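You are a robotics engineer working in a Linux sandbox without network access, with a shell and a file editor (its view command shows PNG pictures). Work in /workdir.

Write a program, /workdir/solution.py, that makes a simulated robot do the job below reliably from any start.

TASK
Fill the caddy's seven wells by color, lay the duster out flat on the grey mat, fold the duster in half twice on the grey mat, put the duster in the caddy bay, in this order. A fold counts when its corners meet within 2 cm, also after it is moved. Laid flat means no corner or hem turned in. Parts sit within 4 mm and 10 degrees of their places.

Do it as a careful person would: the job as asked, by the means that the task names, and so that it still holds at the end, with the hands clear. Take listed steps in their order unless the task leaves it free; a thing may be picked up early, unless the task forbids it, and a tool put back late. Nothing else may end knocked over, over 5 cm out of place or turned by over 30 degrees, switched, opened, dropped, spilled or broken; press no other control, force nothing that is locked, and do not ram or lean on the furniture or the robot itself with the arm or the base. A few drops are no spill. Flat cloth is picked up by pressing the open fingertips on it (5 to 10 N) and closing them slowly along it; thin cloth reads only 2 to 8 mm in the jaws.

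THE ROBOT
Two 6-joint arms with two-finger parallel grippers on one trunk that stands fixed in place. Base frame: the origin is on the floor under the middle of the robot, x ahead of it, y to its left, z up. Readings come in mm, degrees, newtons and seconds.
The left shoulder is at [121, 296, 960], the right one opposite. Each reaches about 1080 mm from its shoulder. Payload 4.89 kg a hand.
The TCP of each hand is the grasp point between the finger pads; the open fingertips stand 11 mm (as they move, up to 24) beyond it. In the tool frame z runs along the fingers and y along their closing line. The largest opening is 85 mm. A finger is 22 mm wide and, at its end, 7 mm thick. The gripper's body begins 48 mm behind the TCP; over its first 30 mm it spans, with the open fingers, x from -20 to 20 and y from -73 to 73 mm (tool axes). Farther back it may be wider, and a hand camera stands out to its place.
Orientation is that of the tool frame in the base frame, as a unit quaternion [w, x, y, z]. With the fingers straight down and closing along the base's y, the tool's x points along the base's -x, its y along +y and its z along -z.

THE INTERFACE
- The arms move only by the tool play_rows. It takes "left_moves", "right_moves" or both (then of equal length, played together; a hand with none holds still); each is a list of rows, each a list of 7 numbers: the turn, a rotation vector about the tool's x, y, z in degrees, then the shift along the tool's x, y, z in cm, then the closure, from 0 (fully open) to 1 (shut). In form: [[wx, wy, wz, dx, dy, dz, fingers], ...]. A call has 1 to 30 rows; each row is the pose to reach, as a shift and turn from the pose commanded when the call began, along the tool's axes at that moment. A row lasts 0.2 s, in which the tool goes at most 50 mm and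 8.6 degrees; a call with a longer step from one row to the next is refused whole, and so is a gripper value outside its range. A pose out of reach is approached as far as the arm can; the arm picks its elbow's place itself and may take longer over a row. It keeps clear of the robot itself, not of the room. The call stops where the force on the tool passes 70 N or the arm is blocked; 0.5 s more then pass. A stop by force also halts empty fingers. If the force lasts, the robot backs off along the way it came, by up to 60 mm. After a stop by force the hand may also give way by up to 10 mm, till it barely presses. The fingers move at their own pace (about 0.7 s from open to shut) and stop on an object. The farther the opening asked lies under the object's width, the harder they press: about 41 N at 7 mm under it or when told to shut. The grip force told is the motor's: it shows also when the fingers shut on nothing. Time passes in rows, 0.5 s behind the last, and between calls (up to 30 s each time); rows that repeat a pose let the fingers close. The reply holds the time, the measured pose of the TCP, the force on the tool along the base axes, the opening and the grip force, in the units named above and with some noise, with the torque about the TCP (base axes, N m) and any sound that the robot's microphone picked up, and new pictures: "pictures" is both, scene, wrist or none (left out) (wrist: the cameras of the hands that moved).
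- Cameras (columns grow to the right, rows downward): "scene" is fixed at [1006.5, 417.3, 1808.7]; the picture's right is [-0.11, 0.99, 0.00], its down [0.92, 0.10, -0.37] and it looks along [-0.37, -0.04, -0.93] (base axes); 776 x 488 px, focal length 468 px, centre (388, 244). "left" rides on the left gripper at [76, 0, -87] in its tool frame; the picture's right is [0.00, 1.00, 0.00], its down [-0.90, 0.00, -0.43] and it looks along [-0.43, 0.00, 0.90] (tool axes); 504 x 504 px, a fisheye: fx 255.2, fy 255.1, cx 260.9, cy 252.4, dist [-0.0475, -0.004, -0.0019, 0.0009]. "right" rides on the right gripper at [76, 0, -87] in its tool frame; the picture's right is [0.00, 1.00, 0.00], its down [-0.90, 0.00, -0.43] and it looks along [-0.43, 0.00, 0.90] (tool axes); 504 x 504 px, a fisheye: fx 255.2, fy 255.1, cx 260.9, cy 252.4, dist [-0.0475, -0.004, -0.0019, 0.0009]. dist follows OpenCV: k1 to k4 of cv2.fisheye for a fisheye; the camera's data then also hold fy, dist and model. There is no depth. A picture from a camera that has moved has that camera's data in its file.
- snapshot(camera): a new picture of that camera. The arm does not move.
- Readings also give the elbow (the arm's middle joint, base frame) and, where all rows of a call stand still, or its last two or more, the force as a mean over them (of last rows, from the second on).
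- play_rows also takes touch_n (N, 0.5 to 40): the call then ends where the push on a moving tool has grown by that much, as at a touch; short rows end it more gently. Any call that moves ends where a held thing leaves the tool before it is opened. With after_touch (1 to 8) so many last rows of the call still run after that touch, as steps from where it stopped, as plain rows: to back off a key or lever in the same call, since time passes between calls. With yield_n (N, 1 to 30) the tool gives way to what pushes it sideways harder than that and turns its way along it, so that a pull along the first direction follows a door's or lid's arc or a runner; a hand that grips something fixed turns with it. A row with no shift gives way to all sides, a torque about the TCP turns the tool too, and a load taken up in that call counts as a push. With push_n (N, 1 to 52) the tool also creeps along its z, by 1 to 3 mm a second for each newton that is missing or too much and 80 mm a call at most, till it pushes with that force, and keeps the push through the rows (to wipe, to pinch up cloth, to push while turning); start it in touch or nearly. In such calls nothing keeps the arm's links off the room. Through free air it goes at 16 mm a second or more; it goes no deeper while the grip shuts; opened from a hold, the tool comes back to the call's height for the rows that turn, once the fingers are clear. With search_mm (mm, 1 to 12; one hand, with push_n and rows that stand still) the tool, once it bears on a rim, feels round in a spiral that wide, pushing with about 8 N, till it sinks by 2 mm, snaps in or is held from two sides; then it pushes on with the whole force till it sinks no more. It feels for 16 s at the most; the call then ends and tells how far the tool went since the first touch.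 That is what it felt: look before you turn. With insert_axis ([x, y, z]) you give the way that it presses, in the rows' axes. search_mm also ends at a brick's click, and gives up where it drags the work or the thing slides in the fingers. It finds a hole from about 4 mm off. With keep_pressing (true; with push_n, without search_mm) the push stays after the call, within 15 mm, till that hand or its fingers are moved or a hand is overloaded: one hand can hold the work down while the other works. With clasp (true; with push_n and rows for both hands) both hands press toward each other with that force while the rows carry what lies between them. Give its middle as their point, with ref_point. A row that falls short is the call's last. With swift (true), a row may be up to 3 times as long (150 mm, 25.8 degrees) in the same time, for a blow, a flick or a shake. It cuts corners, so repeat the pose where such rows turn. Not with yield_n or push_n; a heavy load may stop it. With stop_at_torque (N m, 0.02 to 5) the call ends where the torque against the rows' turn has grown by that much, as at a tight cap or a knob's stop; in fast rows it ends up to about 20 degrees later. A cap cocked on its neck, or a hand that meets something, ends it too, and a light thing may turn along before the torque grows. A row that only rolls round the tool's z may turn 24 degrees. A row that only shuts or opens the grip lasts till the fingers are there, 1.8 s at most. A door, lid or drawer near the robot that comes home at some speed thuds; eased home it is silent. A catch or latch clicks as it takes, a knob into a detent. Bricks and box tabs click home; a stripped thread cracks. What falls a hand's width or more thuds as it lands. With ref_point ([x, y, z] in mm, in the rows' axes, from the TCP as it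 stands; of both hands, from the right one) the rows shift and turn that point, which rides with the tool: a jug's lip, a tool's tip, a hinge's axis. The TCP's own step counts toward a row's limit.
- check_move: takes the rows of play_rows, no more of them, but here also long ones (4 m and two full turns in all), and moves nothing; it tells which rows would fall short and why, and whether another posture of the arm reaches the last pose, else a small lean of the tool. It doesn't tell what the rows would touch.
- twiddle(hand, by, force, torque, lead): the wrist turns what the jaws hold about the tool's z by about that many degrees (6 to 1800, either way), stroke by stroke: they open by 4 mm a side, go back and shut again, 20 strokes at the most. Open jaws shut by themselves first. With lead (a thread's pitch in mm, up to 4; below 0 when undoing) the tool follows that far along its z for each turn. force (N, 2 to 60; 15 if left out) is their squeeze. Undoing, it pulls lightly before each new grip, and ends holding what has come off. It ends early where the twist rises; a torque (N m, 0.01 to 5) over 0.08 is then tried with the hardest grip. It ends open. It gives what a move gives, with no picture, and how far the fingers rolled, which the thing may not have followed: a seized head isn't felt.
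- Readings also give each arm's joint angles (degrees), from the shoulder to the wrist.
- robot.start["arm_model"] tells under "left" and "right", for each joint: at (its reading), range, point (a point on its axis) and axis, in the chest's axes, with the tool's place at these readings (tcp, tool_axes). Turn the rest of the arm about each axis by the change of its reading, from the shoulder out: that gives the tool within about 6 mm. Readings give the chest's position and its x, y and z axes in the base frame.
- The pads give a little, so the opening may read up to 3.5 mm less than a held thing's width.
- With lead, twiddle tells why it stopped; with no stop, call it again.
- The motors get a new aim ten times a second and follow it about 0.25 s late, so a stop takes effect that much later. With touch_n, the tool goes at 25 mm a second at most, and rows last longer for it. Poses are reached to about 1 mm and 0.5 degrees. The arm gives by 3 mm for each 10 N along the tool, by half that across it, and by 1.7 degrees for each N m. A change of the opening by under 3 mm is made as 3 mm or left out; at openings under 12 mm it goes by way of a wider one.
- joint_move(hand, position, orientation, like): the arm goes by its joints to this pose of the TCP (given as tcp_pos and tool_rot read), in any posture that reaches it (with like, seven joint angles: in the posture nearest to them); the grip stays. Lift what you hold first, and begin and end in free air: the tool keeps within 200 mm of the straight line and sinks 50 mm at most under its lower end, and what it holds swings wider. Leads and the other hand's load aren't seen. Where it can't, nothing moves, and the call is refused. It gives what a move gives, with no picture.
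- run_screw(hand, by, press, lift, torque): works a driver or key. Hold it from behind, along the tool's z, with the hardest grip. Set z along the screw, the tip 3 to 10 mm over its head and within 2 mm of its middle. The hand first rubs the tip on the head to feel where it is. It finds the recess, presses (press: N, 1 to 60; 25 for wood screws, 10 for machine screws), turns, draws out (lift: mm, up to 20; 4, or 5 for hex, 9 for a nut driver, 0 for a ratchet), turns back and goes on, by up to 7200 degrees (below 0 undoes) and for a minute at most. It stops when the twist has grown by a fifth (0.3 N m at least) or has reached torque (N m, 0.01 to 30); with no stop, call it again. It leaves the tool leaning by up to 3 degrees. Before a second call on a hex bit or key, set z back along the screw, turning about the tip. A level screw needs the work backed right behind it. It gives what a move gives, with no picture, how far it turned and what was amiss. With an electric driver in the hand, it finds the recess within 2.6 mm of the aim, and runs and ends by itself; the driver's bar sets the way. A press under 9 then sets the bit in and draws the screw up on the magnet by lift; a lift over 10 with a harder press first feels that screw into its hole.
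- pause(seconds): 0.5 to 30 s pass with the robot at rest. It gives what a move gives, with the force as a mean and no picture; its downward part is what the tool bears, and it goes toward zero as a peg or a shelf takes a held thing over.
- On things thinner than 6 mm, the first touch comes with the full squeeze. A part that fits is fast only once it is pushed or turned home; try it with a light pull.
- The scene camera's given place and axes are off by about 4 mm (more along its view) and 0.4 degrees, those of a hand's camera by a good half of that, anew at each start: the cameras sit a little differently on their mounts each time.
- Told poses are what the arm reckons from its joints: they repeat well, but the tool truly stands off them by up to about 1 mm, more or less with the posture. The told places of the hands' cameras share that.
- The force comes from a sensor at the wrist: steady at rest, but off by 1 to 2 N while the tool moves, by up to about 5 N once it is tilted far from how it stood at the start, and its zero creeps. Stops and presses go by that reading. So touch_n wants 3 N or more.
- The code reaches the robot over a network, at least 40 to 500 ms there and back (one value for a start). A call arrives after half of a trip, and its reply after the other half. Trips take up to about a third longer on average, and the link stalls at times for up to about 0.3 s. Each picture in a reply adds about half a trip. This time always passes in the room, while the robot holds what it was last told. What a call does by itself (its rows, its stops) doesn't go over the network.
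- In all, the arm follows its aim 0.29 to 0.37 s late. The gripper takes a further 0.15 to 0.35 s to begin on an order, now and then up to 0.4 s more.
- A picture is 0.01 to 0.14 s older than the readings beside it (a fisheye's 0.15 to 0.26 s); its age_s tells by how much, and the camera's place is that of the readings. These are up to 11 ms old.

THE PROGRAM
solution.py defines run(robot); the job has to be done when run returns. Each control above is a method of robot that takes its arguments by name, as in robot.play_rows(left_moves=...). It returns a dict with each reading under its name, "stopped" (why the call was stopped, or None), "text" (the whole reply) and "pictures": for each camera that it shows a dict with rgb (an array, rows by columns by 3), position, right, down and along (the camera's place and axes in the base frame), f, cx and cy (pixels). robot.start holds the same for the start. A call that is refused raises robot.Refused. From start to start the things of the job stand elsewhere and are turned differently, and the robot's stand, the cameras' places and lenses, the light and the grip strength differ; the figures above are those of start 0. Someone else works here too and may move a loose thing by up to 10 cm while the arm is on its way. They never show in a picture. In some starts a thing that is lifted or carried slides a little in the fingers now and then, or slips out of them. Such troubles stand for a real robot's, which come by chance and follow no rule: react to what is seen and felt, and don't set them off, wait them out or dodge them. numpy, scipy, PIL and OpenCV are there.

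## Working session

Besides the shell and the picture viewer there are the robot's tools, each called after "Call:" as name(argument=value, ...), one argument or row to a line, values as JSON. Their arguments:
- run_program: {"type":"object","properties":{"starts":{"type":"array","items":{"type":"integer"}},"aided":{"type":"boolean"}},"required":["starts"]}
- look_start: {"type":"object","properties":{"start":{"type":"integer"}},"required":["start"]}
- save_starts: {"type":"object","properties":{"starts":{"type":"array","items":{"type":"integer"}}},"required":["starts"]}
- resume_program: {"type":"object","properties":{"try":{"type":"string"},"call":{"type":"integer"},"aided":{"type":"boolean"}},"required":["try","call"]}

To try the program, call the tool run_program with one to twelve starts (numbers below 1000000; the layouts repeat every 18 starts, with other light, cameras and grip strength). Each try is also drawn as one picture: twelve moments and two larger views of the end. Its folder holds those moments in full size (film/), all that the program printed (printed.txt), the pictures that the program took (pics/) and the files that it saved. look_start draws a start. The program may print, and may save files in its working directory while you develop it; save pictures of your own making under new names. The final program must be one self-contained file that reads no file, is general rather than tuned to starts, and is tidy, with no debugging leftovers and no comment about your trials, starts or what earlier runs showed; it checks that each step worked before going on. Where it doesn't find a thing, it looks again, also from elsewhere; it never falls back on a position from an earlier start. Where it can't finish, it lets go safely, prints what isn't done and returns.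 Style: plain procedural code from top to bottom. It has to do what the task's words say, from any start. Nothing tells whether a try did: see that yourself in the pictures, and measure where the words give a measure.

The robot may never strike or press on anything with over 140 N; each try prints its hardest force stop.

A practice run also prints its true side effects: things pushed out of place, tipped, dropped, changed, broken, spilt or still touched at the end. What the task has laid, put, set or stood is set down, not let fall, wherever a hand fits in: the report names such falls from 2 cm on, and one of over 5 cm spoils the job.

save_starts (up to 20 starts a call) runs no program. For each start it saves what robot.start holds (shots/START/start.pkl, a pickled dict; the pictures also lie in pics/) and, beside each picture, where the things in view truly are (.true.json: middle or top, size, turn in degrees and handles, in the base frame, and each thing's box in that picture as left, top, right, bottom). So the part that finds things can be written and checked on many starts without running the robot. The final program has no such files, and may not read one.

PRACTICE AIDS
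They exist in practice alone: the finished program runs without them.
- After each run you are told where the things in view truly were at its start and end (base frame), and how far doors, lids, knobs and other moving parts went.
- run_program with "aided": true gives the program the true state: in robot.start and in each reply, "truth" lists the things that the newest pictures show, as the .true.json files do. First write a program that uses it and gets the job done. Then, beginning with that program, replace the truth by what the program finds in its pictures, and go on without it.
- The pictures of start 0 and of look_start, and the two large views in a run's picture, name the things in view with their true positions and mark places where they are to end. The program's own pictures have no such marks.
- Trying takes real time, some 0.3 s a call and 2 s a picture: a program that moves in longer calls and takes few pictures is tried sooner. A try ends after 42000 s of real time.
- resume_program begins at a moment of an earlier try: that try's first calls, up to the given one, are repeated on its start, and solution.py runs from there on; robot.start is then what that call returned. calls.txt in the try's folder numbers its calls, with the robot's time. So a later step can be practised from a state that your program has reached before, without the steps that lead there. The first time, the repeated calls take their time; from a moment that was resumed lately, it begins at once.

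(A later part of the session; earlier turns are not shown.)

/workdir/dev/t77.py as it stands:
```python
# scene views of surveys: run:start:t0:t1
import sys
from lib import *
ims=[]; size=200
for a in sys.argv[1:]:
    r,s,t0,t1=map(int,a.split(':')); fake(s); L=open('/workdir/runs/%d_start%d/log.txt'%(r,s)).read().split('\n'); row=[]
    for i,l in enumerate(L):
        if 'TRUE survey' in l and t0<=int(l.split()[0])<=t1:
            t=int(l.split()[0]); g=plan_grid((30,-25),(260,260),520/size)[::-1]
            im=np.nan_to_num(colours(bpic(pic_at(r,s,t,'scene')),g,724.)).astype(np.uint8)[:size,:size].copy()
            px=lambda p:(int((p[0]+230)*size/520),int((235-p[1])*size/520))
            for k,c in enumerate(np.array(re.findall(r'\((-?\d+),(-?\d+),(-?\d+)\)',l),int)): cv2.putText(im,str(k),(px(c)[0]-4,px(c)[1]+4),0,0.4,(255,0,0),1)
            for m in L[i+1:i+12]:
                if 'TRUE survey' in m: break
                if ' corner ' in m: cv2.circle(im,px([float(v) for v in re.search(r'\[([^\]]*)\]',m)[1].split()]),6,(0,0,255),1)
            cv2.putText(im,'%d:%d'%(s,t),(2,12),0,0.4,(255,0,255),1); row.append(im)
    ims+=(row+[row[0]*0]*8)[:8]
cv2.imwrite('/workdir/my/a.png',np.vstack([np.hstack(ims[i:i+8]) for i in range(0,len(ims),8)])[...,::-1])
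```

```bash
cd /workdir/dev; sed -i 's/g=plan_grid((30,-25),(260,260),520\/size)/g=plan_grid((30,-25),(260,260),520\/size)/' t77.py; for s in 234 239 242 245; do echo == $s; grep "TRUE survey\| lay \|#i" ../runs/160_start$s/log.txt | awk '$1>100' | sed -e 's/  */ /g' -e 's/ top.*//' -e 's/TRUE survey//' -e 's/\. */ /g' | head -16 | tr '\n' ';' | sed 's/; *[0-9]* lay/\nlay/g'; echo; done
```

```text
== 234
 177  (182,-156,3) (-99,-182,1) (-153,84,5) (134,133,1); 184 #i9; 211 #i9; 232  (182,-155,3) (-98,-184,1) (-151,89,4) (140,139,1)
lay 5 1 [ 182 -153 ] [138 138 ] [-1 -0 ] True; 330  (-108,-190,2) (173,-136,12) (122,147,1) (-164,83,11); 336 #i14; 359  (-107,-191,2) (181,-142,13) (122,145,1) (-163,84,11)
lay 5 8 [ 178 -141 ] [121 145 ] [-1 -0 ] True; 453  (181,-142,4) (-92,-181,1) (-163,87,10) (126,145,1); 458 #i12; 480  (176,-151,4) (-92,-190,1) (-168,74,10) (119,137,1)
lay 6 5 [ 175 -149 ] [117 137 ] [-1 -0 ] True; 577  (-106,-194,1) (169,-134,15) (111,150,1) (-173,78,12); 584 #i18; 607  (-106,-194,1) (176,-137,15) (113,149,1) (-170,79,12);
== 239
 164  (185,-154,5) (-94,-180,1) (-152,89,3) (133,133,1); 170 #i8; 195 #i12; 215  (185,-154,5) (-90,-181,1) (-151,92,3) (139,138,1)
lay 5 5 [ 180 -154 ] [136 137 ] [-1 -0 ] True; 300  (-102,-204,10) (168,-142,12) (128,141,1) (-159,79,11); 306 #i14; 327  (-103,-205,10) (180,-149,16) (130,139,1) (-157,79,11)
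lay 4 8 [ 175 -152 ] [127 137 ] [-1 -0 ] True; 414  (145,-190,1) (-138,-180,1) (-164,88,8) (124,107,1); 420 #i15; 441  (136,-200,1) (-134,-197,1) (-172,76,11) (120,97,1); 457  (136,-200,1) (-134,-197,1) (-172,76,11) (120,97,1)
lay 6 6 [ 132 -198 ] [117 97 ] [-1 -0 ] True; 546  (-113,-198,9) (159,-142,13) (125,144,1) (-162,82,10); 551 #i17;
== 242
 137  (-64,-183,2) (192,-149,1) (139,131,12) (-133,88,1)
lay 5 6 [ 190 -148 ] [138 124 ] [-1 -0 ] True; 227  (176,-131,3) (-102,-187,1) (-176,75,1) (108,153,1); 231 #i15; 251  (175,-132,3) (-92,-190,1) (-176,75,1) (107,151,1)
lay 5 1 [ 172 -130 ] [103 148 ] [-1 -0 ] True; 334  (-119,-202,7) (157,-154,13) (126,122,17) (-156,71,11); 340 #i15; 367 #i10; 389  (-116,-205,7) (169,-162,16) (132,128,8) (-155,72,11)
lay 5 3 [ 162 -167 ] [129 126 ] [-1 -0 ] True; 473  (170,-175,1) (-105,-177,1) (-162,81,1) (132,120,1); 478 #i13; 499  (164,-179,1) (-105,-188,1) (-162,80,1) (131,115,1)
lay 5 8 [ 161 -178 ] [128 114 ] [-1 -0 ] True; 587  (-105,-202,7) (163,-134,13) (117,145,11) (-166,80,12);
== 245
 155  (182,-144,5) (-100,-174,0) (-166,80,8) (118,144,1); 159 #i15; 179  (181,-145,5) (-95,-175,1) (-167,80,8) (118,144,1)
lay 5 2 [ 179 -145 ] [116 141 ] [-1 -0 ] True; 260  (-103,-194,1) (167,-139,18) (125,139,1) (-161,78,11); 265 #i17; 284  (-103,-194,1) (179,-148,15) (125,138,1) (-161,78,11)
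lay 5 4 [ 177 -147 ] [121 137 ] [-1 -0 ] True; 366  (181,-146,1) (-93,-182,1) (-158,81,7) (129,140,1); 371 #i14; 389  (152,-189,1) (-116,-231,-1) (-184,34,7) (104,97,1)
lay 6 1 [ 152 -190 ] [103 96 ] [-1 -0 ] True; 470  (-118,-201,5) (156,-146,13) (122,132,1) (-165,88,11); 474 #i15; 495  (-115,-204,6) (173,-154,15) (123,129,1) (-162,85,11)
lay 7 3 [ 169 -158 ] [119 128 ] [-1 -0 ] True;
```

```bash
cd /workdir/dev; sed -e 's/size=200/size=330/; s/plan_grid((30,-25),(260,260),520\/size)/plan_grid((10,-25),(215,215),430\/size)/; s/(p\[0\]+230)\*size\/520/(p[0]+205)*size\/430/; s/(235-p\[1\])\*size\/520/(190-p[1])*size\/430/; s/\*8)\[:8\]/*5)[:5]/; s/i:i+8/i:i+5/; s/len(ims),8/len(ims),5/; s/cv2.putText(im,str(k),(px(c)\[0\]-4,px(c)\[1\]+4),0,0.4,(255,0,0),1)/cv2.circle(im,px(c),1,(255,0,0),-1)/' t77.py > t79.py; python3 t79.py 160:234:300:620 160:242:220:500 160:245:150:480
```

```text
(no output)
```

View /workdir/my/a.png

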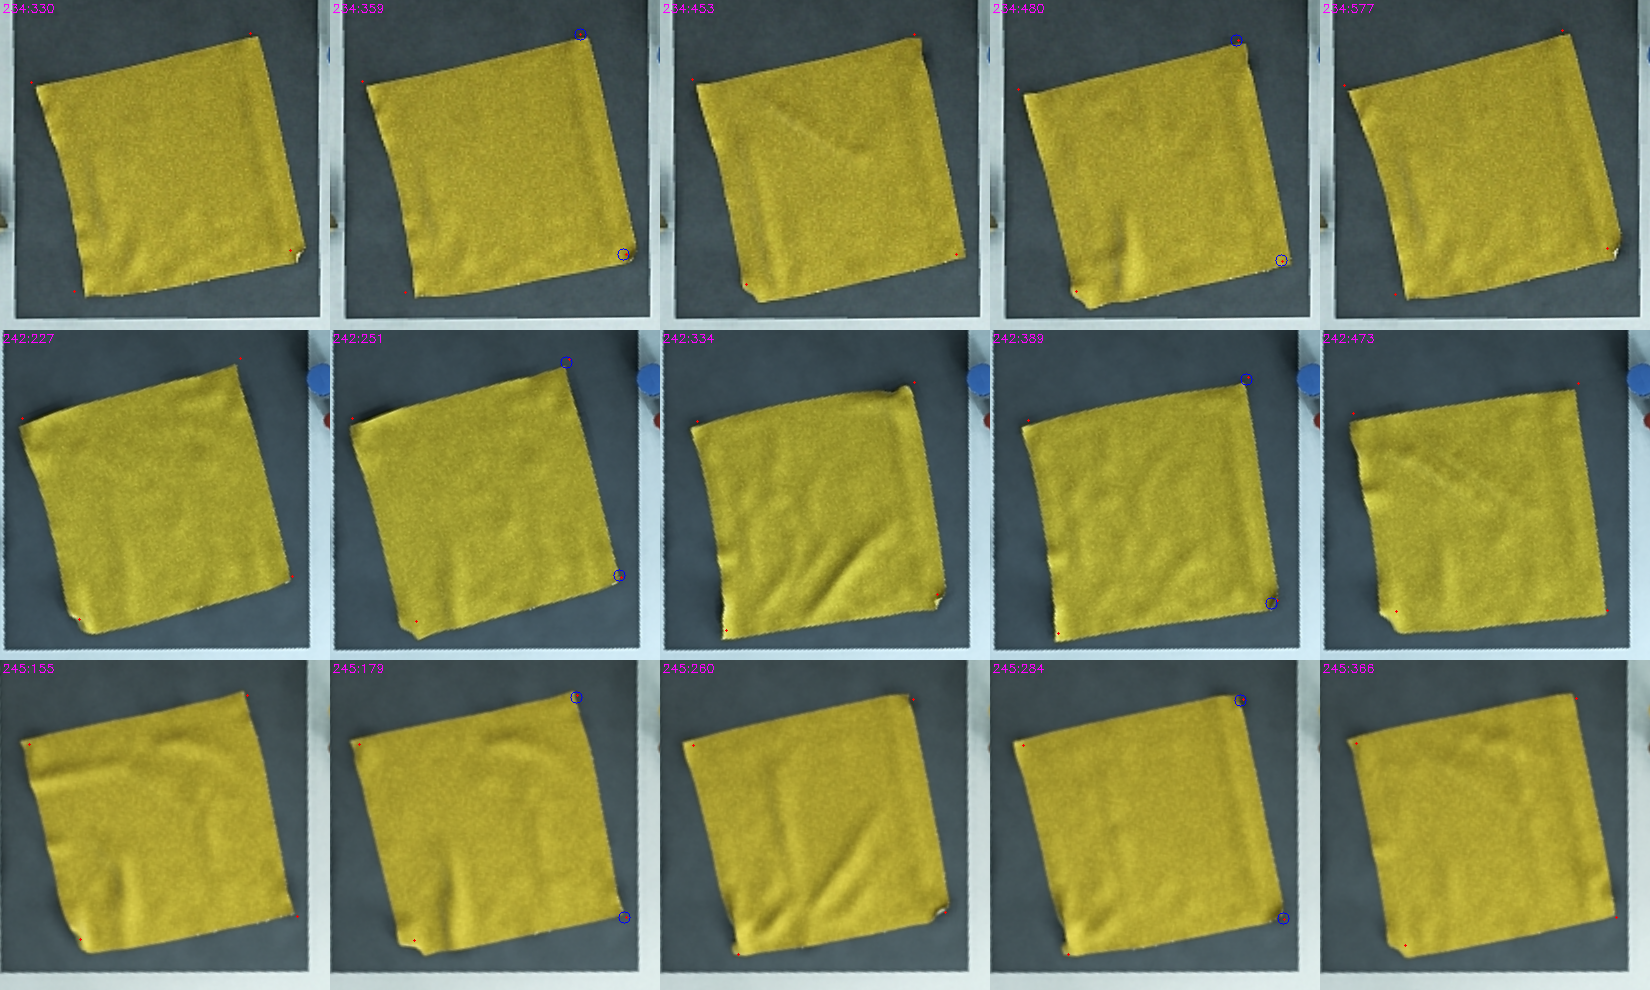

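```bash
cd /workdir/dev; wc -l core.py kin.py see.py parts.py cloth.py bench.py dbg.py states.py job.py; cat job.py; cat mv.sh
```

```text
  156 core.py
   95 kin.py
  131 see.py
  439 parts.py
  859 cloth.py
   48 bench.py
   55 dbg.py
    1 states.py
   71 job.py
 1855 total


def fold_and_stow():
    """Takes the doubled duster on to the bay, step by step, as long as it lies well folded. Tells whether it is stowed."""
    S['flap'] = PIN
    for _ in range(7):
        ring = survey()
        if share(ring) > 0.6 or ring[:, 0].mean() > MAT_HALF[0]:
            return False
        long_side, loose_corner, z = (SIDE, 135.0, MAT_TOP + 3.0) if share(ring) > 0.37 else (SIDE / 2, -135.0, MAT_TOP + 6.0)
        ring = measured(ring, z)
        if not well_folded(ring, long_side, loose_corner, z):
            return False
        if long_side == SIDE:
            if not fold_again(ring):
                return False
        elif stow(ring):
            return well_folded(in_bay(), SIDE / 2, 135.0, WELL_FLOOR + 5.0)
    return False


def put_duster_away():
    """Lays the duster flat, folds it twice and stows it; where a step doesn't come out right, begins again."""
    for again in itertools.count():
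        fold_once(lay_flat(again > 0))
        if fold_and_stow():
            log('#DONE') #DBG
            if V.get('forever'): continue #DBG
            break
    if late():
        print("Perhaps not done: the folded duster's corners may not meet")


def set_down_loads():
    """Puts whatever a hand still holds down on the mat."""
    for hand in HANDS:
        if S['opening'][hand] == 0.0 and width(hand) > 0.8:
            (p, R), spot = pose(hand), np.clip(shoulder(hand)[:2], -MAT_HALF + 70.0, MAT_HALF - 70.0)
            travel(hand, at(spot, p[2]), R, speed=160.0)
            set_down(hand, holding_pose(spot, MAT_TOP + PART_HEIGHT[STICK], R), R, width(hand) + 20.0)


def run(robot):
    begin(robot)
    V.update(@V@); globals().update(TOO_LATE=V.get('until', TOO_LATE)) #DBG
    if V.get('mix') and int(robot.start['pictures']['scene']['position'][0] * 10) % 10 < V['mix']: V['wells'] = 1; DROP.extend([5, 5, 1, 3]); globals().update(put_duster_away=lambda: 0, true_bench=lambda h: 0) #DBG
    if not V.get('wells', 1): globals().update(fill_wells=lambda h: 0, unfilled_wells=lambda h: 0) #DBG
    left_to_do = ["filling the caddy's wells", 'laying the duster flat, folding it twice and putting it in the bay']
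    try:
        find_bench()
        other = HANDS[S['lead'] == 'left']
        park(other)
        move(other, (None, None, 0.0, 5))
        true_up(other, look(other))
        true_up(S['lead'], look_from(S['lead'], S['caddy'][0], 1000.0, 0.0))
        fill_wells(S['lead'])
        del left_to_do[0]
        log('WELLS'); dbg_parts() #DBG
        true_bench(S['lead'])
        put_duster_away()
        left_to_do.clear()
        if unfilled_wells(S['lead']):
            print('Not done: a well is no longer filled')
    except (Trouble, robot.Refused) as trouble:
        print('Not done: %s (%s)' % ('; '.join(left_to_do) or 'the last look at the wells', trouble))
        log('TROUBLE', trouble) #DBG
        set_down_loads()
    if 'lead' in S:
        for hand in HANDS + HANDS:
            park(hand)
    log('END', time.time() - T0) #DBG
# mv.sh exp.py 'k=v,...' : build with variant
cd /workdir/dev; sed "s/@V@/$2/" $1 > e.py; sh mk.sh bench.py dbg.py states.py e.py
```

```bash
cd /workdir/dev; cat parts.py
```

```text
# ---------------------------------------------------------------- the caddy

POT, STICK = 19.5, 9.5                     # radii
PART_HEIGHT = {POT: 52.0, STICK: 50.0}
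DECK, RIM, WELL_FLOOR = 740.0, 745.0, 726.0
WELLS = [(POT, np.array([x, 41.0])) for x in (-68.0, 0.0, 68.0)] + [(STICK, np.array([x, -23.0])) for x in (-75.0, -25.0, 25.0, 75.0)]
LABELS = np.array([spot - [0.0, 32.3 if radius == POT else 23.0] for radius, spot in WELLS])
DECK_HALF = np.array([99.0, 68.0])
BAY_HALF = 93.0
BAY = np.array([0.0, -154.0])              # places on the caddy are told from the middle of its deck
LIFT = 64.0                                # carries a part over the others


def on_caddy(spot):
    centre, yaw = S['caddy']
    return centre + spot @ axes(yaw)


def over_caddy(places, spare=0.0):
    centre, yaw = S['caddy']
    local = (places - centre) @ axes(yaw).T
    return (abs(local[..., 0]) < DECK_HALF[0] + spare) & (local[..., 1] < DECK_HALF[1] + spare) & (local[..., 1] > BAY[1] - DECK_HALF[0] - spare)


def near_wells(spare):
    grid = plan_grid((0, 0), DECK_HALF, 2.5)
    return np.any([dist(grid, spot) < radius + spare for radius, spot in WELLS], axis=0)


def find_caddy(pic, centre, half):
    """Score, middle and turn of the deck: by its empty wells at first, later by its labels and grain."""
    grid = plan_grid(centre, half, 2.5)
    pattern = S.get('deck', contrast(np.where(near_wells(0.5), 25.0, 120.0)[..., None], 5.0))
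    field = contrast(colours(pic, grid, DECK), 5.0)
    yaw = best_match(field, grid, pattern, np.arange(0, 360, 5))[2]
    return best_match(field, grid, pattern, yaw + np.arange(-4, 5))


def sight_caddy(hand):
    """Finds the caddy with the hand's camera, looking round its last known place."""
    for shift in [(0.0, 0.0), (-60.0, 0.0), (0.0, 80.0), (0.0, -80.0), (-160.0, 0.0)]:
        spot = S['caddy'][0] + shift
        pic = look_from(hand, spot, 1000.0)
        score, centre, yaw = find_caddy(without_hand(pic), spot, (240.0, 240.0))
        log('sight_caddy', round(score, 2), centre, yaw) #DBG
        if score > 0.4:
            S['caddy'] = centre, yaw
            if dist(centre, spot) < 75.0:
                return pic
    raise Trouble('the caddy is not to be seen')


def read_caddy(hand):
    """Measures the empty deck, corrects the camera's place along its view by the deck's size, and reads the labels' colours."""
    for attempt in range(6):
        pic = sight_caddy(hand)
        rings = [fit_ring(pic, on_caddy(spot), DECK, radius + 0.5, 5.0) for radius, spot in WELLS]
        good = [(ring[0], spot) for ring, (_, spot) in zip(rings, WELLS) if ring[2] > 0.65]
        if len(good) < 4:
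            S['caddy'] = S['caddy'][0] + 30.0 * heading(120.0 * attempt), S['caddy'][1]
            continue
        seen, drawn = (np.array([complex(*g[k]) for g in good]) for k in (0, 1))
        scale, shift = np.polyfit(drawn, seen, 1)
        S['caddy'] = centre, yaw = np.array([shift.real, shift.imag]), np.degrees(np.angle(scale))
        too_high = (pic['position'][2] - DECK) * (1.0 - 1.0 / abs(scale))
        S['lens_shift'][hand][2] -= too_high / pic['along'][2]
        log('read_caddy', len(good), centre, round(yaw, 2), round(too_high, 1)) #DBG
        if abs(too_high) < 1.0:
            break
    else:
        raise Trouble('the wells are not to be made out')
    S['deck'] = contrast(colours(pic, plan_grid(centre, DECK_HALF, 2.5, yaw), DECK), 5.0) * ~near_wells(7.0)
    borders = plan_grid((0, 0), (18.0, 6.5), 0.5)[[0, 1, -2, -1]]
    S['labels'] = [tone(np.nanmedian(colours(pic, on_caddy(spot + borders), DECK), axis=(0, 1))) for spot in LABELS]
    log('labels', (np.exp(S['labels']) - 25).round().astype(int).tolist()) #DBG


def label_gap(tones, k):
    return 1.5 * np.percentile(colour_gap(tones, S['labels'][k], 0.17), 35)


def matches(tones, k, allowance):
    """Whether some tones are those of well k's label rather than of another well of its size."""
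    gaps = [label_gap(tones, j) if well[0] == WELLS[k][0] else np.inf for j, well in enumerate(WELLS)]
    log('  colour', k, np.round(gaps, 2)) #DBG
    return gaps[k] <= min(gaps) + allowance and gaps[k] < 0.6


def top_tones(pic, xy, z, radius):
    return np.nan_to_num(tone(colours(pic, plan_grid(xy, (radius / 2, radius / 2), 1.0), z)))


def unfilled_wells(hand):
    pic = sight_caddy(hand)
    return {k for k, (radius, spot) in enumerate(WELLS)
            if not matches(top_tones(pic, on_caddy(spot), WELL_FLOOR + PART_HEIGHT[radius], radius), k, 0.15)}


# ---------------------------------------------------------------- finding the parts

def outline(pic, centre, axis, radius):
    """Points just inside and just outside a part's outline, as the camera casts it on the level of its middle."""
    side = unit(np.cross(axis, [0.3, 0.5, 0.8]))
    ring = radius * heading(np.arange(0.0, 360.0, 15.0)).T @ [side, np.cross(axis, side)]
    rays = centre - pic['position'] + np.concatenate([ring + axis * PART_HEIGHT[radius] / 2, ring - axis * PART_HEIGHT[radius] / 2])
    cast = rays[:, :2] / rays[:, 2:] * (centre - pic['position'])[2] + (pic['position'] - centre)[:2]
    hull = cv2.convexHull(np.float32(cast))[:, 0]
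    hull = np.vstack([hull, hull[:1]])
    run = np.r_[0.0, np.cumsum(dist(hull[1:], hull[:-1]))]
    points = np.column_stack([np.interp(np.arange(32) / 32 * run[-1], run, c) for c in hull.T])
    outward = (np.roll(points, -1, 0) - np.roll(points, 1, 0))[:, ::-1] * [1.0, -1.0]
    outward /= np.linalg.norm(outward, axis=1, keepdims=True)
    return np.concatenate([points - 3.0 * outward, points + 2.2 * outward, 0.4 * points[::2]])


def outline_fit(pic, spots, z, axis, radius):
    """How well a part's outline follows edges of the picture at each of some close places, and the tones inside it."""
    seen = tone(colours(pic, spots[:, None] + outline(pic, at(spots.mean(0), z), axis, radius), z))
    inner, outer = seen[:, :32], seen[:, 32:64]
    along = sum(np.minimum(colour_gap(side, np.roll(side, 1, 1)), colour_gap(side, np.roll(side, -1, 1))) for side in (inner, outer))
    edges = np.nan_to_num(np.maximum(colour_gap(inner, outer) - along, 0.0))
    return np.tanh(edges / 0.12).mean(1), np.nan_to_num(np.concatenate([inner, seen[:, 64:]], 1))


def find_parts(pic, centre, half, radius, lying, before=None):
    """Likely parts of one size in a stretch of the bench: fit, place, tones and the bearing of a lying one.
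    What looks the same in an earlier picture counts for less."""
    z = TABLE + (radius if lying else PART_HEIGHT[radius] / 2)
    axis = lambda yaw: at(heading(yaw), 0.0) if lying else UP
    found = []
    for tile in plan_grid(centre, half, 39.0).reshape(-1, 2):
        spots = plan_grid(tile, (18.0, 18.0), 3.0).reshape(-1, 2)
        for yaw in range(0, 180, 15) if lying else [0]:
            fit = outline_fit(pic, spots, z, axis(yaw), radius)[0]
            found.append((fit.max(), spots[fit.argmax()], yaw))
    parts = []
    for rough, spot, yaw in sorted(found, key=lambda f: -f[0]):
        if rough > 0.4 and (spot < WALLS - radius + 8.0).all() and all(dist(spot, part[1]) > 1.5 * radius for part in parts):
            spots = plan_grid(spot, (4.0, 4.0), 1.0).reshape(-1, 2)
            fits = [(*outline_fit(pic, spots, z, axis(a), radius), a) for a in (yaw + np.arange(-10, 11, 2.5) if lying else [0])]
            fit, own, yaw = max(fits, key=lambda f: f[0].max())
            best = fit.argmax()
            stale = before is not None and np.median(abs(outline_fit(before, spots, z, axis(yaw), radius)[1] - own)[best].max(1)) < 0.1
            parts.append((float(fit[best]) - 0.4 * stale, spots[best], own[best], yaw))
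    return [part for part in parts if dist(on_caddy(LABELS), part[1]).min() > 12.0]


def place_parts(pic, spot, wanted, before, duds, doubt):
    """The likeliest place of each wanted part in a picture of the bench, and whether it has fallen over.
    A fallen one has to fit better by `doubt`, and a place counts for less each time it was tried in vain."""
    taken = [on_caddy(well) for k, (_, well) in enumerate(WELLS) if k not in wanted]
    seen = []
    for radius in {WELLS[k][0] for k in wanted}:
        seen += [(radius, False, *part) for part in find_parts(pic, spot, (280.0, 240.0), radius, False) if not over_caddy(part[1])]
        if before:
            seen += [(radius, True, fit - doubt - 0.2 * over_caddy(xy), xy, own, yaw)
                     for fit, xy, own, yaw in find_parts(pic, spot, (240.0, 200.0), radius, True, before) if all(dist(xy, t) > 22.0 for t in taken)]
    cost = np.array([[label_gap(own, k) - fit + 0.15 * sum(j == k and dist(xy, dud) < 20.0 for j, dud in duds) if radius == WELLS[k][0] else 9.0
                      for radius, _, fit, xy, own, _ in seen] + [-0.25] * len(wanted) for k in wanted])
    log('survey', len(seen), [(wanted[i], '|_'[seen[j][1]], seen[j][3].round().astype(int).tolist(), round(cost[i, j], 2), round(min([c for c, s in zip(cost[i], seen) if dist(s[3], seen[j][3]) > 30] + [0]), 2)) for i, j in zip(*linear_sum_assignment(cost)) if j < len(seen)]) #DBG
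    return {wanted[i]: (seen[j][3], seen[j][1]) for i, j in zip(*linear_sum_assignment(cost)) if j < len(seen)}


def see_part(pic, k, xy):
    """Part k from close above: its place and, if it lies on its side, its bearing. None if it isn't there."""
    radius = WELLS[k][0]
    top = TABLE + PART_HEIGHT[radius]
    spots = plan_grid(xy, (14.0, 14.0), 1.0).reshape(-1, 2)
    middle, size, clear = fit_ring(pic, spots[outline_fit(pic, spots, (TABLE + top) / 2, UP, radius)[0].argmax()], top, radius - 0.4, 2.5)
    log(' close', middle, round(size, 1), round(clear, 2)) #DBG
    stands = clear > 0.55 and abs(size - radius + 0.4) < 1.3 and matches(top_tones(pic, middle, top, radius), k, 0.05)
    if not (stands and clear > 0.75):
        for fit, place, own, yaw in sorted(find_parts(pic, xy, (0.0, 0.0), radius, True), key=lambda part: -part[0]):
            log(' lying', round(fit, 2), place, yaw) #DBG
            if fit > 0.6 + 0.2 * over_caddy(place) and matches(own, k, 0.1):
                return place, yaw
    return (middle, None) if stands else None


# ---------------------------------------------------------------- handling the parts

def holding_pose(xy, top, R):
    """The TCP's place where the pads hold an upright part just under its top."""
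    return at(xy, top - 8.0) - 10.0 * R[:, 2]


def finger_room(xy, yaw, half_width, others):
    """Least gap between the opened fingers at a part and its neighbours."""
    gap = 99.0
    for spot, size in others:
        along, across = axes(yaw) @ (spot - xy)
        gap = min(gap, np.hypot(along - np.clip(along, -24.0, 12.0), max(abs(abs(across) - half_width - 13.0) - 5.0, 0.0)) - size)
    return gap


def grip_cost(free, gap):
    return max(0.0, 20.0 - free) + 100 * (free < 0) + 3 * max(0.0, 8.0 - gap) + 50 * (gap < 1)


def plan_carry(hand, k, xy, others, tilts=(35.0, 27.0, 43.0), sides=(True, False)):
    """Headings of the tool at the part and at its well, and the tilt that it keeps between them."""
    radius, well = WELLS[k][0], on_caddy(WELLS[k][1])
    plans = []
    for tilt in tilts:
        best = {}
        for at_well, spot in enumerate((xy, well)):
            for yaw in np.arange(0.0, 360.0, 6.0):
                R = reach_rot(yaw, tilt)
                p = holding_pose(spot, TABLE + PART_HEIGHT[radius], R)
                roll = posture(hand, p, R)[1]
                free = min(margin(hand, p + shift, R) for shift in (0.0 * UP, LIFT * UP - at_well * at(3 * radius * heading(yaw), 0.0)))
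                cost = abs(abs(roll) - 140.0) / 10 + grip_cost(free, 99.0 if at_well else finger_room(xy, yaw, radius, others))
                best[at_well, roll > 0] = min(best.get((at_well, roll > 0), (np.inf, 0.0)), (cost, yaw))
        plans += [(best[0, side][0] + best[1, side][0] + abs(tilt - 35.0) / 2 + 6 * (not side), best[0, side][1], best[1, side][1], tilt) for side in sides]
    log(' plan', k, np.round(min(plans), 1)) #DBG
    return min(plans)[1:]


def holds(hand, size):
    return S['opening'][hand] == 0.0 and abs(width(hand) - size) < 5.0


def take(hand, size):
    """Shuts the fingers, and opens them again unless they meet a thing of this size."""
    opening = S['opening'][hand]
    move(hand, (None, None, 0.0))
    if not holds(hand, size):
        move(hand, (None, None, opening))


def set_down(hand, p, R, opening):
    """Lowers what the hand holds till it bears, lets go and rises."""
    move(hand, (at(p, pose(hand)[0][2]), R), (p + 22.0 * UP, R), speed=120.0)
    move(hand, (p - 6.0 * UP, R, None, 8), touch_n=4.0)
    move(hand, (None, None, opening, 4))
    move(hand, (p + LIFT * UP, R), speed=110.0)


def pick_part(hand, radius, xy, R):
    """Grips the standing part under the hand and lifts it over the others."""
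    p = holding_pose(xy, TABLE + PART_HEIGHT[radius], R)
    move(hand, (p + 34.0 * UP, R, 2 * radius + 16.0))
    if move(hand, (p, R), touch_n=6.0):
        take(hand, 2 * radius)
    move(hand, (p + LIFT * UP, R), speed=110.0)
    return holds(hand, 2 * radius)


def sight_well(hand, k, yaw, R):
    """Brings the held part up to well k and measures the well's middle; None if it isn't where it was."""
    radius, spot = WELLS[k]
    travel(hand, holding_pose(on_caddy(spot) - (10.0 + 2.6 * radius) * heading(yaw), TABLE + PART_HEIGHT[radius], R) + LIFT * UP, R, speed=160.0)
    if not holds(hand, 2 * radius):
        return None
    well, size, clear = fit_ring(look(hand), on_caddy(spot), DECK, radius + 0.4, 5.0)
    log(' well', well - on_caddy(spot), round(size, 2), round(clear, 2)) #DBG
    if clear < 0.65 or abs(size - radius - 0.3) > 1.0:
        return None
    S['caddy'] = well - spot @ axes(S['caddy'][1]), S['caddy'][1]
    return well


def seat_part(hand, radius, well, yaw, R):
    """Lowers the held part into a well, trying round the aim where it meets the rim."""
    for shift in [(0.0, 0.0)] + [r * heading(yaw + a) for r in (1.2, 2.4) for a in (0, 180, 60, 240, 120, 300)]:
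        p = holding_pose(well + shift, TABLE + PART_HEIGHT[radius], R)
        move(hand, (at(p, pose(hand)[0][2]), R), (at(p, min(pose(hand)[0][2], p[2] + RIM - TABLE + 12.0)), R), (None, None, None, 2), speed=120.0)
        if not holds(hand, 2 * radius):
            return False
        move(hand, (p + 2.0 * UP, R, None, 10), touch_n=4.0)
        foot = pose(hand)[0][2] - p[2] + TABLE
        log(' peck', np.round(shift, 1), round(foot, 1), width(hand)) #DBG
        if foot < RIM - 7.0 and holds(hand, 2 * radius):
            move(hand, (None, None, 2 * radius + 14.0, 3))
            move(hand, (p + LIFT * UP, R), speed=110.0)
            return True
        move(hand, (pose(hand)[0] + 6.0 * UP, R))
    move(hand, (p + LIFT * UP, R), speed=110.0)
    return False


def lying_pose(xy, level, R, opening):
    """The TCP's place with the lowest corner of the pads just above the bench under a lying part."""
    corner = finger_length(opening) * R[:, 2] - 11.0 * np.clip(2.0 * R[2, 0], -1.0, 1.0) * R[:, 0]
    return at(xy - corner[:2], level + 1.5 - finger_length(opening) * R[2, 2] + 11.0 * abs(R[2, 0]))


def grip_lying(hand, xy, R, size, spare):
    """Feels down to whatever a lying part rests on, grips the part and lifts it."""
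    p = lying_pose(xy, TABLE, R, size)
    travel(hand, p + 75.0 * UP, R, size + spare)
    move(hand, (p + 50.0 * UP, R))
    move(hand, (p - 8.0 * UP, R, None, 12), touch_n=4.0)
    move(hand, (pose(hand)[0] + 3.0 * UP, R))
    take(hand, size)
    move(hand, (pose(hand)[0] + 60.0 * UP, R), speed=100.0)
    return holds(hand, size)


def lid_end(pic, xy, yaw):
    """+1 if a lying pot's lid, which is wider than its body, points along `yaw`, else -1."""
    widths = []
    for end in (1.0, -1.0):
        grid = plan_grid(xy + 20.0 * end * heading(yaw), (2.5, POT + 5.0), 0.25, yaw)
        profile = np.nan_to_num(np.sqrt(colours(pic, grid, MAT_TOP + POT))).mean(1)
        edge = np.linalg.norm(profile[6:] - profile[:-6], axis=1)
        widths.append(len(edge) - 40 + edge[-40:].argmax() - edge[:40].argmax())
    log(' lid', np.array(widths) / 4) #DBG
    return 1.0 if widths[0] >= widths[1] else -1.0


def plan_lying_grip(hand, radius, xy, yaw, others):
    """Turn from the part's bearing, tilt and width of a grip that fits beside the neighbours: across the part or by its ends."""
    if not over_caddy(xy):
        rim = plan_grid(on_caddy(BAY * 0.6), (100.0, 160.0), 10.0, S['caddy'][1])
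        others = others + [(spot, 2.0) for spot in np.concatenate([rim[0], rim[-1], rim[:, 0], rim[:, -1]]) if dist(spot, xy) < 90.0]
    grips = []
    for square in (0.0, 90.0, 180.0, 270.0):
        size = PART_HEIGHT[radius] if square % 180 else 2 * radius
        for askew in (0.0, 12.0, -12.0, 22.0, -22.0):
            gap = finger_room(xy, yaw + square + askew, size / 2 + abs(askew) / 4, others)
            for tilt in np.arange(-24.0, 43.0, 6.0):
                R = reach_rot(yaw + square + askew, tilt)
                p = lying_pose(xy, TABLE, R, size)
                free = min(margin(hand, p, R), margin(hand, p + 75.0 * UP, R))
                grips.append((grip_cost(free, gap) + abs(tilt) / 4 + abs(askew) / 2 + size / 8, square, askew, tilt, size))
    log(' lying grip', np.round(min(grips), 1)) #DBG
    return min(grips)[1:]


def stand_up(hand, k, xy, yaw, top_end, others):
    """Takes a fallen part to the mat and stands it up there; tells its place, or None if the fingers lost it."""
    radius = WELLS[k][0]
    square, askew, tilt, size = plan_lying_grip(hand, radius, xy, yaw, others)
    if not grip_lying(hand, xy, reach_rot(yaw + square + askew, tilt), size, 14.0 + abs(askew) / 2):
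        return None
    spot = np.clip(shoulder(hand)[:2], -MAT_HALF + 130.0, MAT_HALF - 130.0)
    across = bearing(spot - shoulder(hand)[:2]) - 100.0
    roll = posture(hand, *pose(hand))[1]
    turns = [(a, reach_rot(a + square, tilt)) for a in (across, across + 180.0)]
    laid, R = min(turns, key=lambda t: abs(posture(hand, at(spot, 800.0), t[1])[1] - roll) + 999 * (margin(hand, at(spot, 800.0), t[1]) < 0))
    p = lying_pose(spot, MAT_TOP, R, size)
    travel(hand, at(p, max(pose(hand)[0][2], p[2] + 60.0)), R, speed=160.0)
    if not holds(hand, size):
        return None
    set_down(hand, p, R, size + 14.0)

    pic = look_from(hand, spot, 900.0, 85.0)
    seen = see_part(pic, k, spot)
    if seen is None or seen[1] is None:
        return None
    xy, yaw = seen
    top_end = lid_end(pic, xy, yaw) if radius == POT else top_end * np.sign(heading(yaw) @ heading(laid))
    down = yaw + 90.0 + 90.0 * top_end
    R = reach_rot(down, 45.0)
    if not grip_lying(hand, xy - 4.0 * heading(down), R, 2 * radius, 14.0):
        return None
    middle = R.T @ (at(xy, MAT_TOP + radius + 60.0) - pose(hand)[0])
    R = reach_rot(down, -45.0)
    move(hand, (at(xy, MAT_TOP + PART_HEIGHT[radius] / 2 + 45.0) - R @ middle, R, None, 14))
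    if not holds(hand, 2 * radius):
        return None
    set_down(hand, at(xy, MAT_TOP + PART_HEIGHT[radius] / 2) - R @ middle, R, 2 * radius + 20.0)
    return xy


def carry_to_well(hand, k, xy, R, well_yaw, tilt):
    """Takes a standing part to its well and seats it; where that fails, the hand ends empty."""
    radius = WELLS[k][0]
    if not pick_part(hand, radius, xy, R):
        return False
    if dbg_drop(hand, k): return False #DBG
    for _ in range(3):
        well = sight_well(hand, k, well_yaw, reach_rot(well_yaw, tilt))
        if well is not None or not holds(hand, 2 * radius):
            break
        sight_caddy(hand)
        well_yaw = plan_carry(hand, k, xy, [], [tilt], [posture(hand, *pose(hand))[1] > 0])[1]
    if well is not None and seat_part(hand, radius, well, well_yaw, reach_rot(well_yaw, tilt)):
        return True
    if holds(hand, 2 * radius):
        travel(hand, holding_pose(xy, TABLE + PART_HEIGHT[radius], R) + LIFT * UP, R, speed=160.0)
        set_down(hand, holding_pose(xy, TABLE + PART_HEIGHT[radius], R), R, 2 * radius + 16.0)
    return False


def search_views(home, near):
    """Places to look over, the likeliest first, each with the doubt that a fallen part has to overcome: clear sightings come first."""
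    spots = home + np.array([(0, 0), (0, -200), (-220, -200), (120, 40), (-200, 0), (160, -220), (0, 60), (-380, -180)])
    spots = sorted(spots, key=lambda spot: dist(spot, near) + 100.0 * (dist(spot, home) > 0.0))
    return [(spot, doubt) for doubt in (0.35, 0.05) for spot in spots]


def fill_wells(hand):
    read_caddy(hand)
    wanted, places, duds, fell_from, before = set(range(len(WELLS))), {}, [], {}, None
    home = (S['caddy'][0] + [MAT_HALF[0] - 60.0, MAT_HALF[1] + 60.0]) / 2
    views = search_views(home, home)
    for _ in range(100):
        if not places:
            wanted = wanted or unfilled_wells(hand)
            if not wanted or not views:
                break
            spot, doubt = views.pop(0)
            pic = without_hand(look_from(hand, spot, 1090.0, 0.0))
            places, before = place_parts(pic, spot, sorted(wanted), before, duds, doubt), before or pic
            continue
        k = min(places, key=lambda j: dist(places[j][0], shoulder(hand)) + 999 * places[j][1] * (1 - 2 * over_caddy(places[j][0])))
        radius, expected = WELLS[k][0], places.pop(k)[0]
        others = [(spot, 25.0 if fallen else WELLS[j][0]) for j, (spot, fallen) in places.items()]
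        pick_yaw, well_yaw, tilt = plan_carry(hand, k, expected, others)
        R = reach_rot(pick_yaw, tilt)
        travel(hand, holding_pose(expected, TABLE + PART_HEIGHT[radius], R) + LIFT * UP, R, 2 * radius + 36.0)
        seen = see_part(look(hand), k, expected)
        if seen is None:
            duds.append((k, expected))
            continue
        xy, lying = seen
        if lying is None:
            dbg_part(xy, R) #DBG
            fell_from[k] = xy
            if carry_to_well(hand, k, xy, R, well_yaw, tilt):
                wanted.remove(k)
                views = search_views(home, home)
                continue
        else:
            stood = stand_up(hand, k, xy, lying, np.sign(heading(lying) @ (xy - fell_from.get(k, xy)) + 1e-6), others)
            if stood is not None:
                places[k] = stood, False
                dbg_parts() #DBG
                continue
            duds.append((k, expected))
        log('LOST', k, pose(hand)[0], width(hand)); dbg_parts() #DBG
        places, views = {}, search_views(home, pose(hand)[0])
        sight_caddy(hand)
    if wanted:
        raise Trouble('%d of the wells are not filled' % len(wanted))
```

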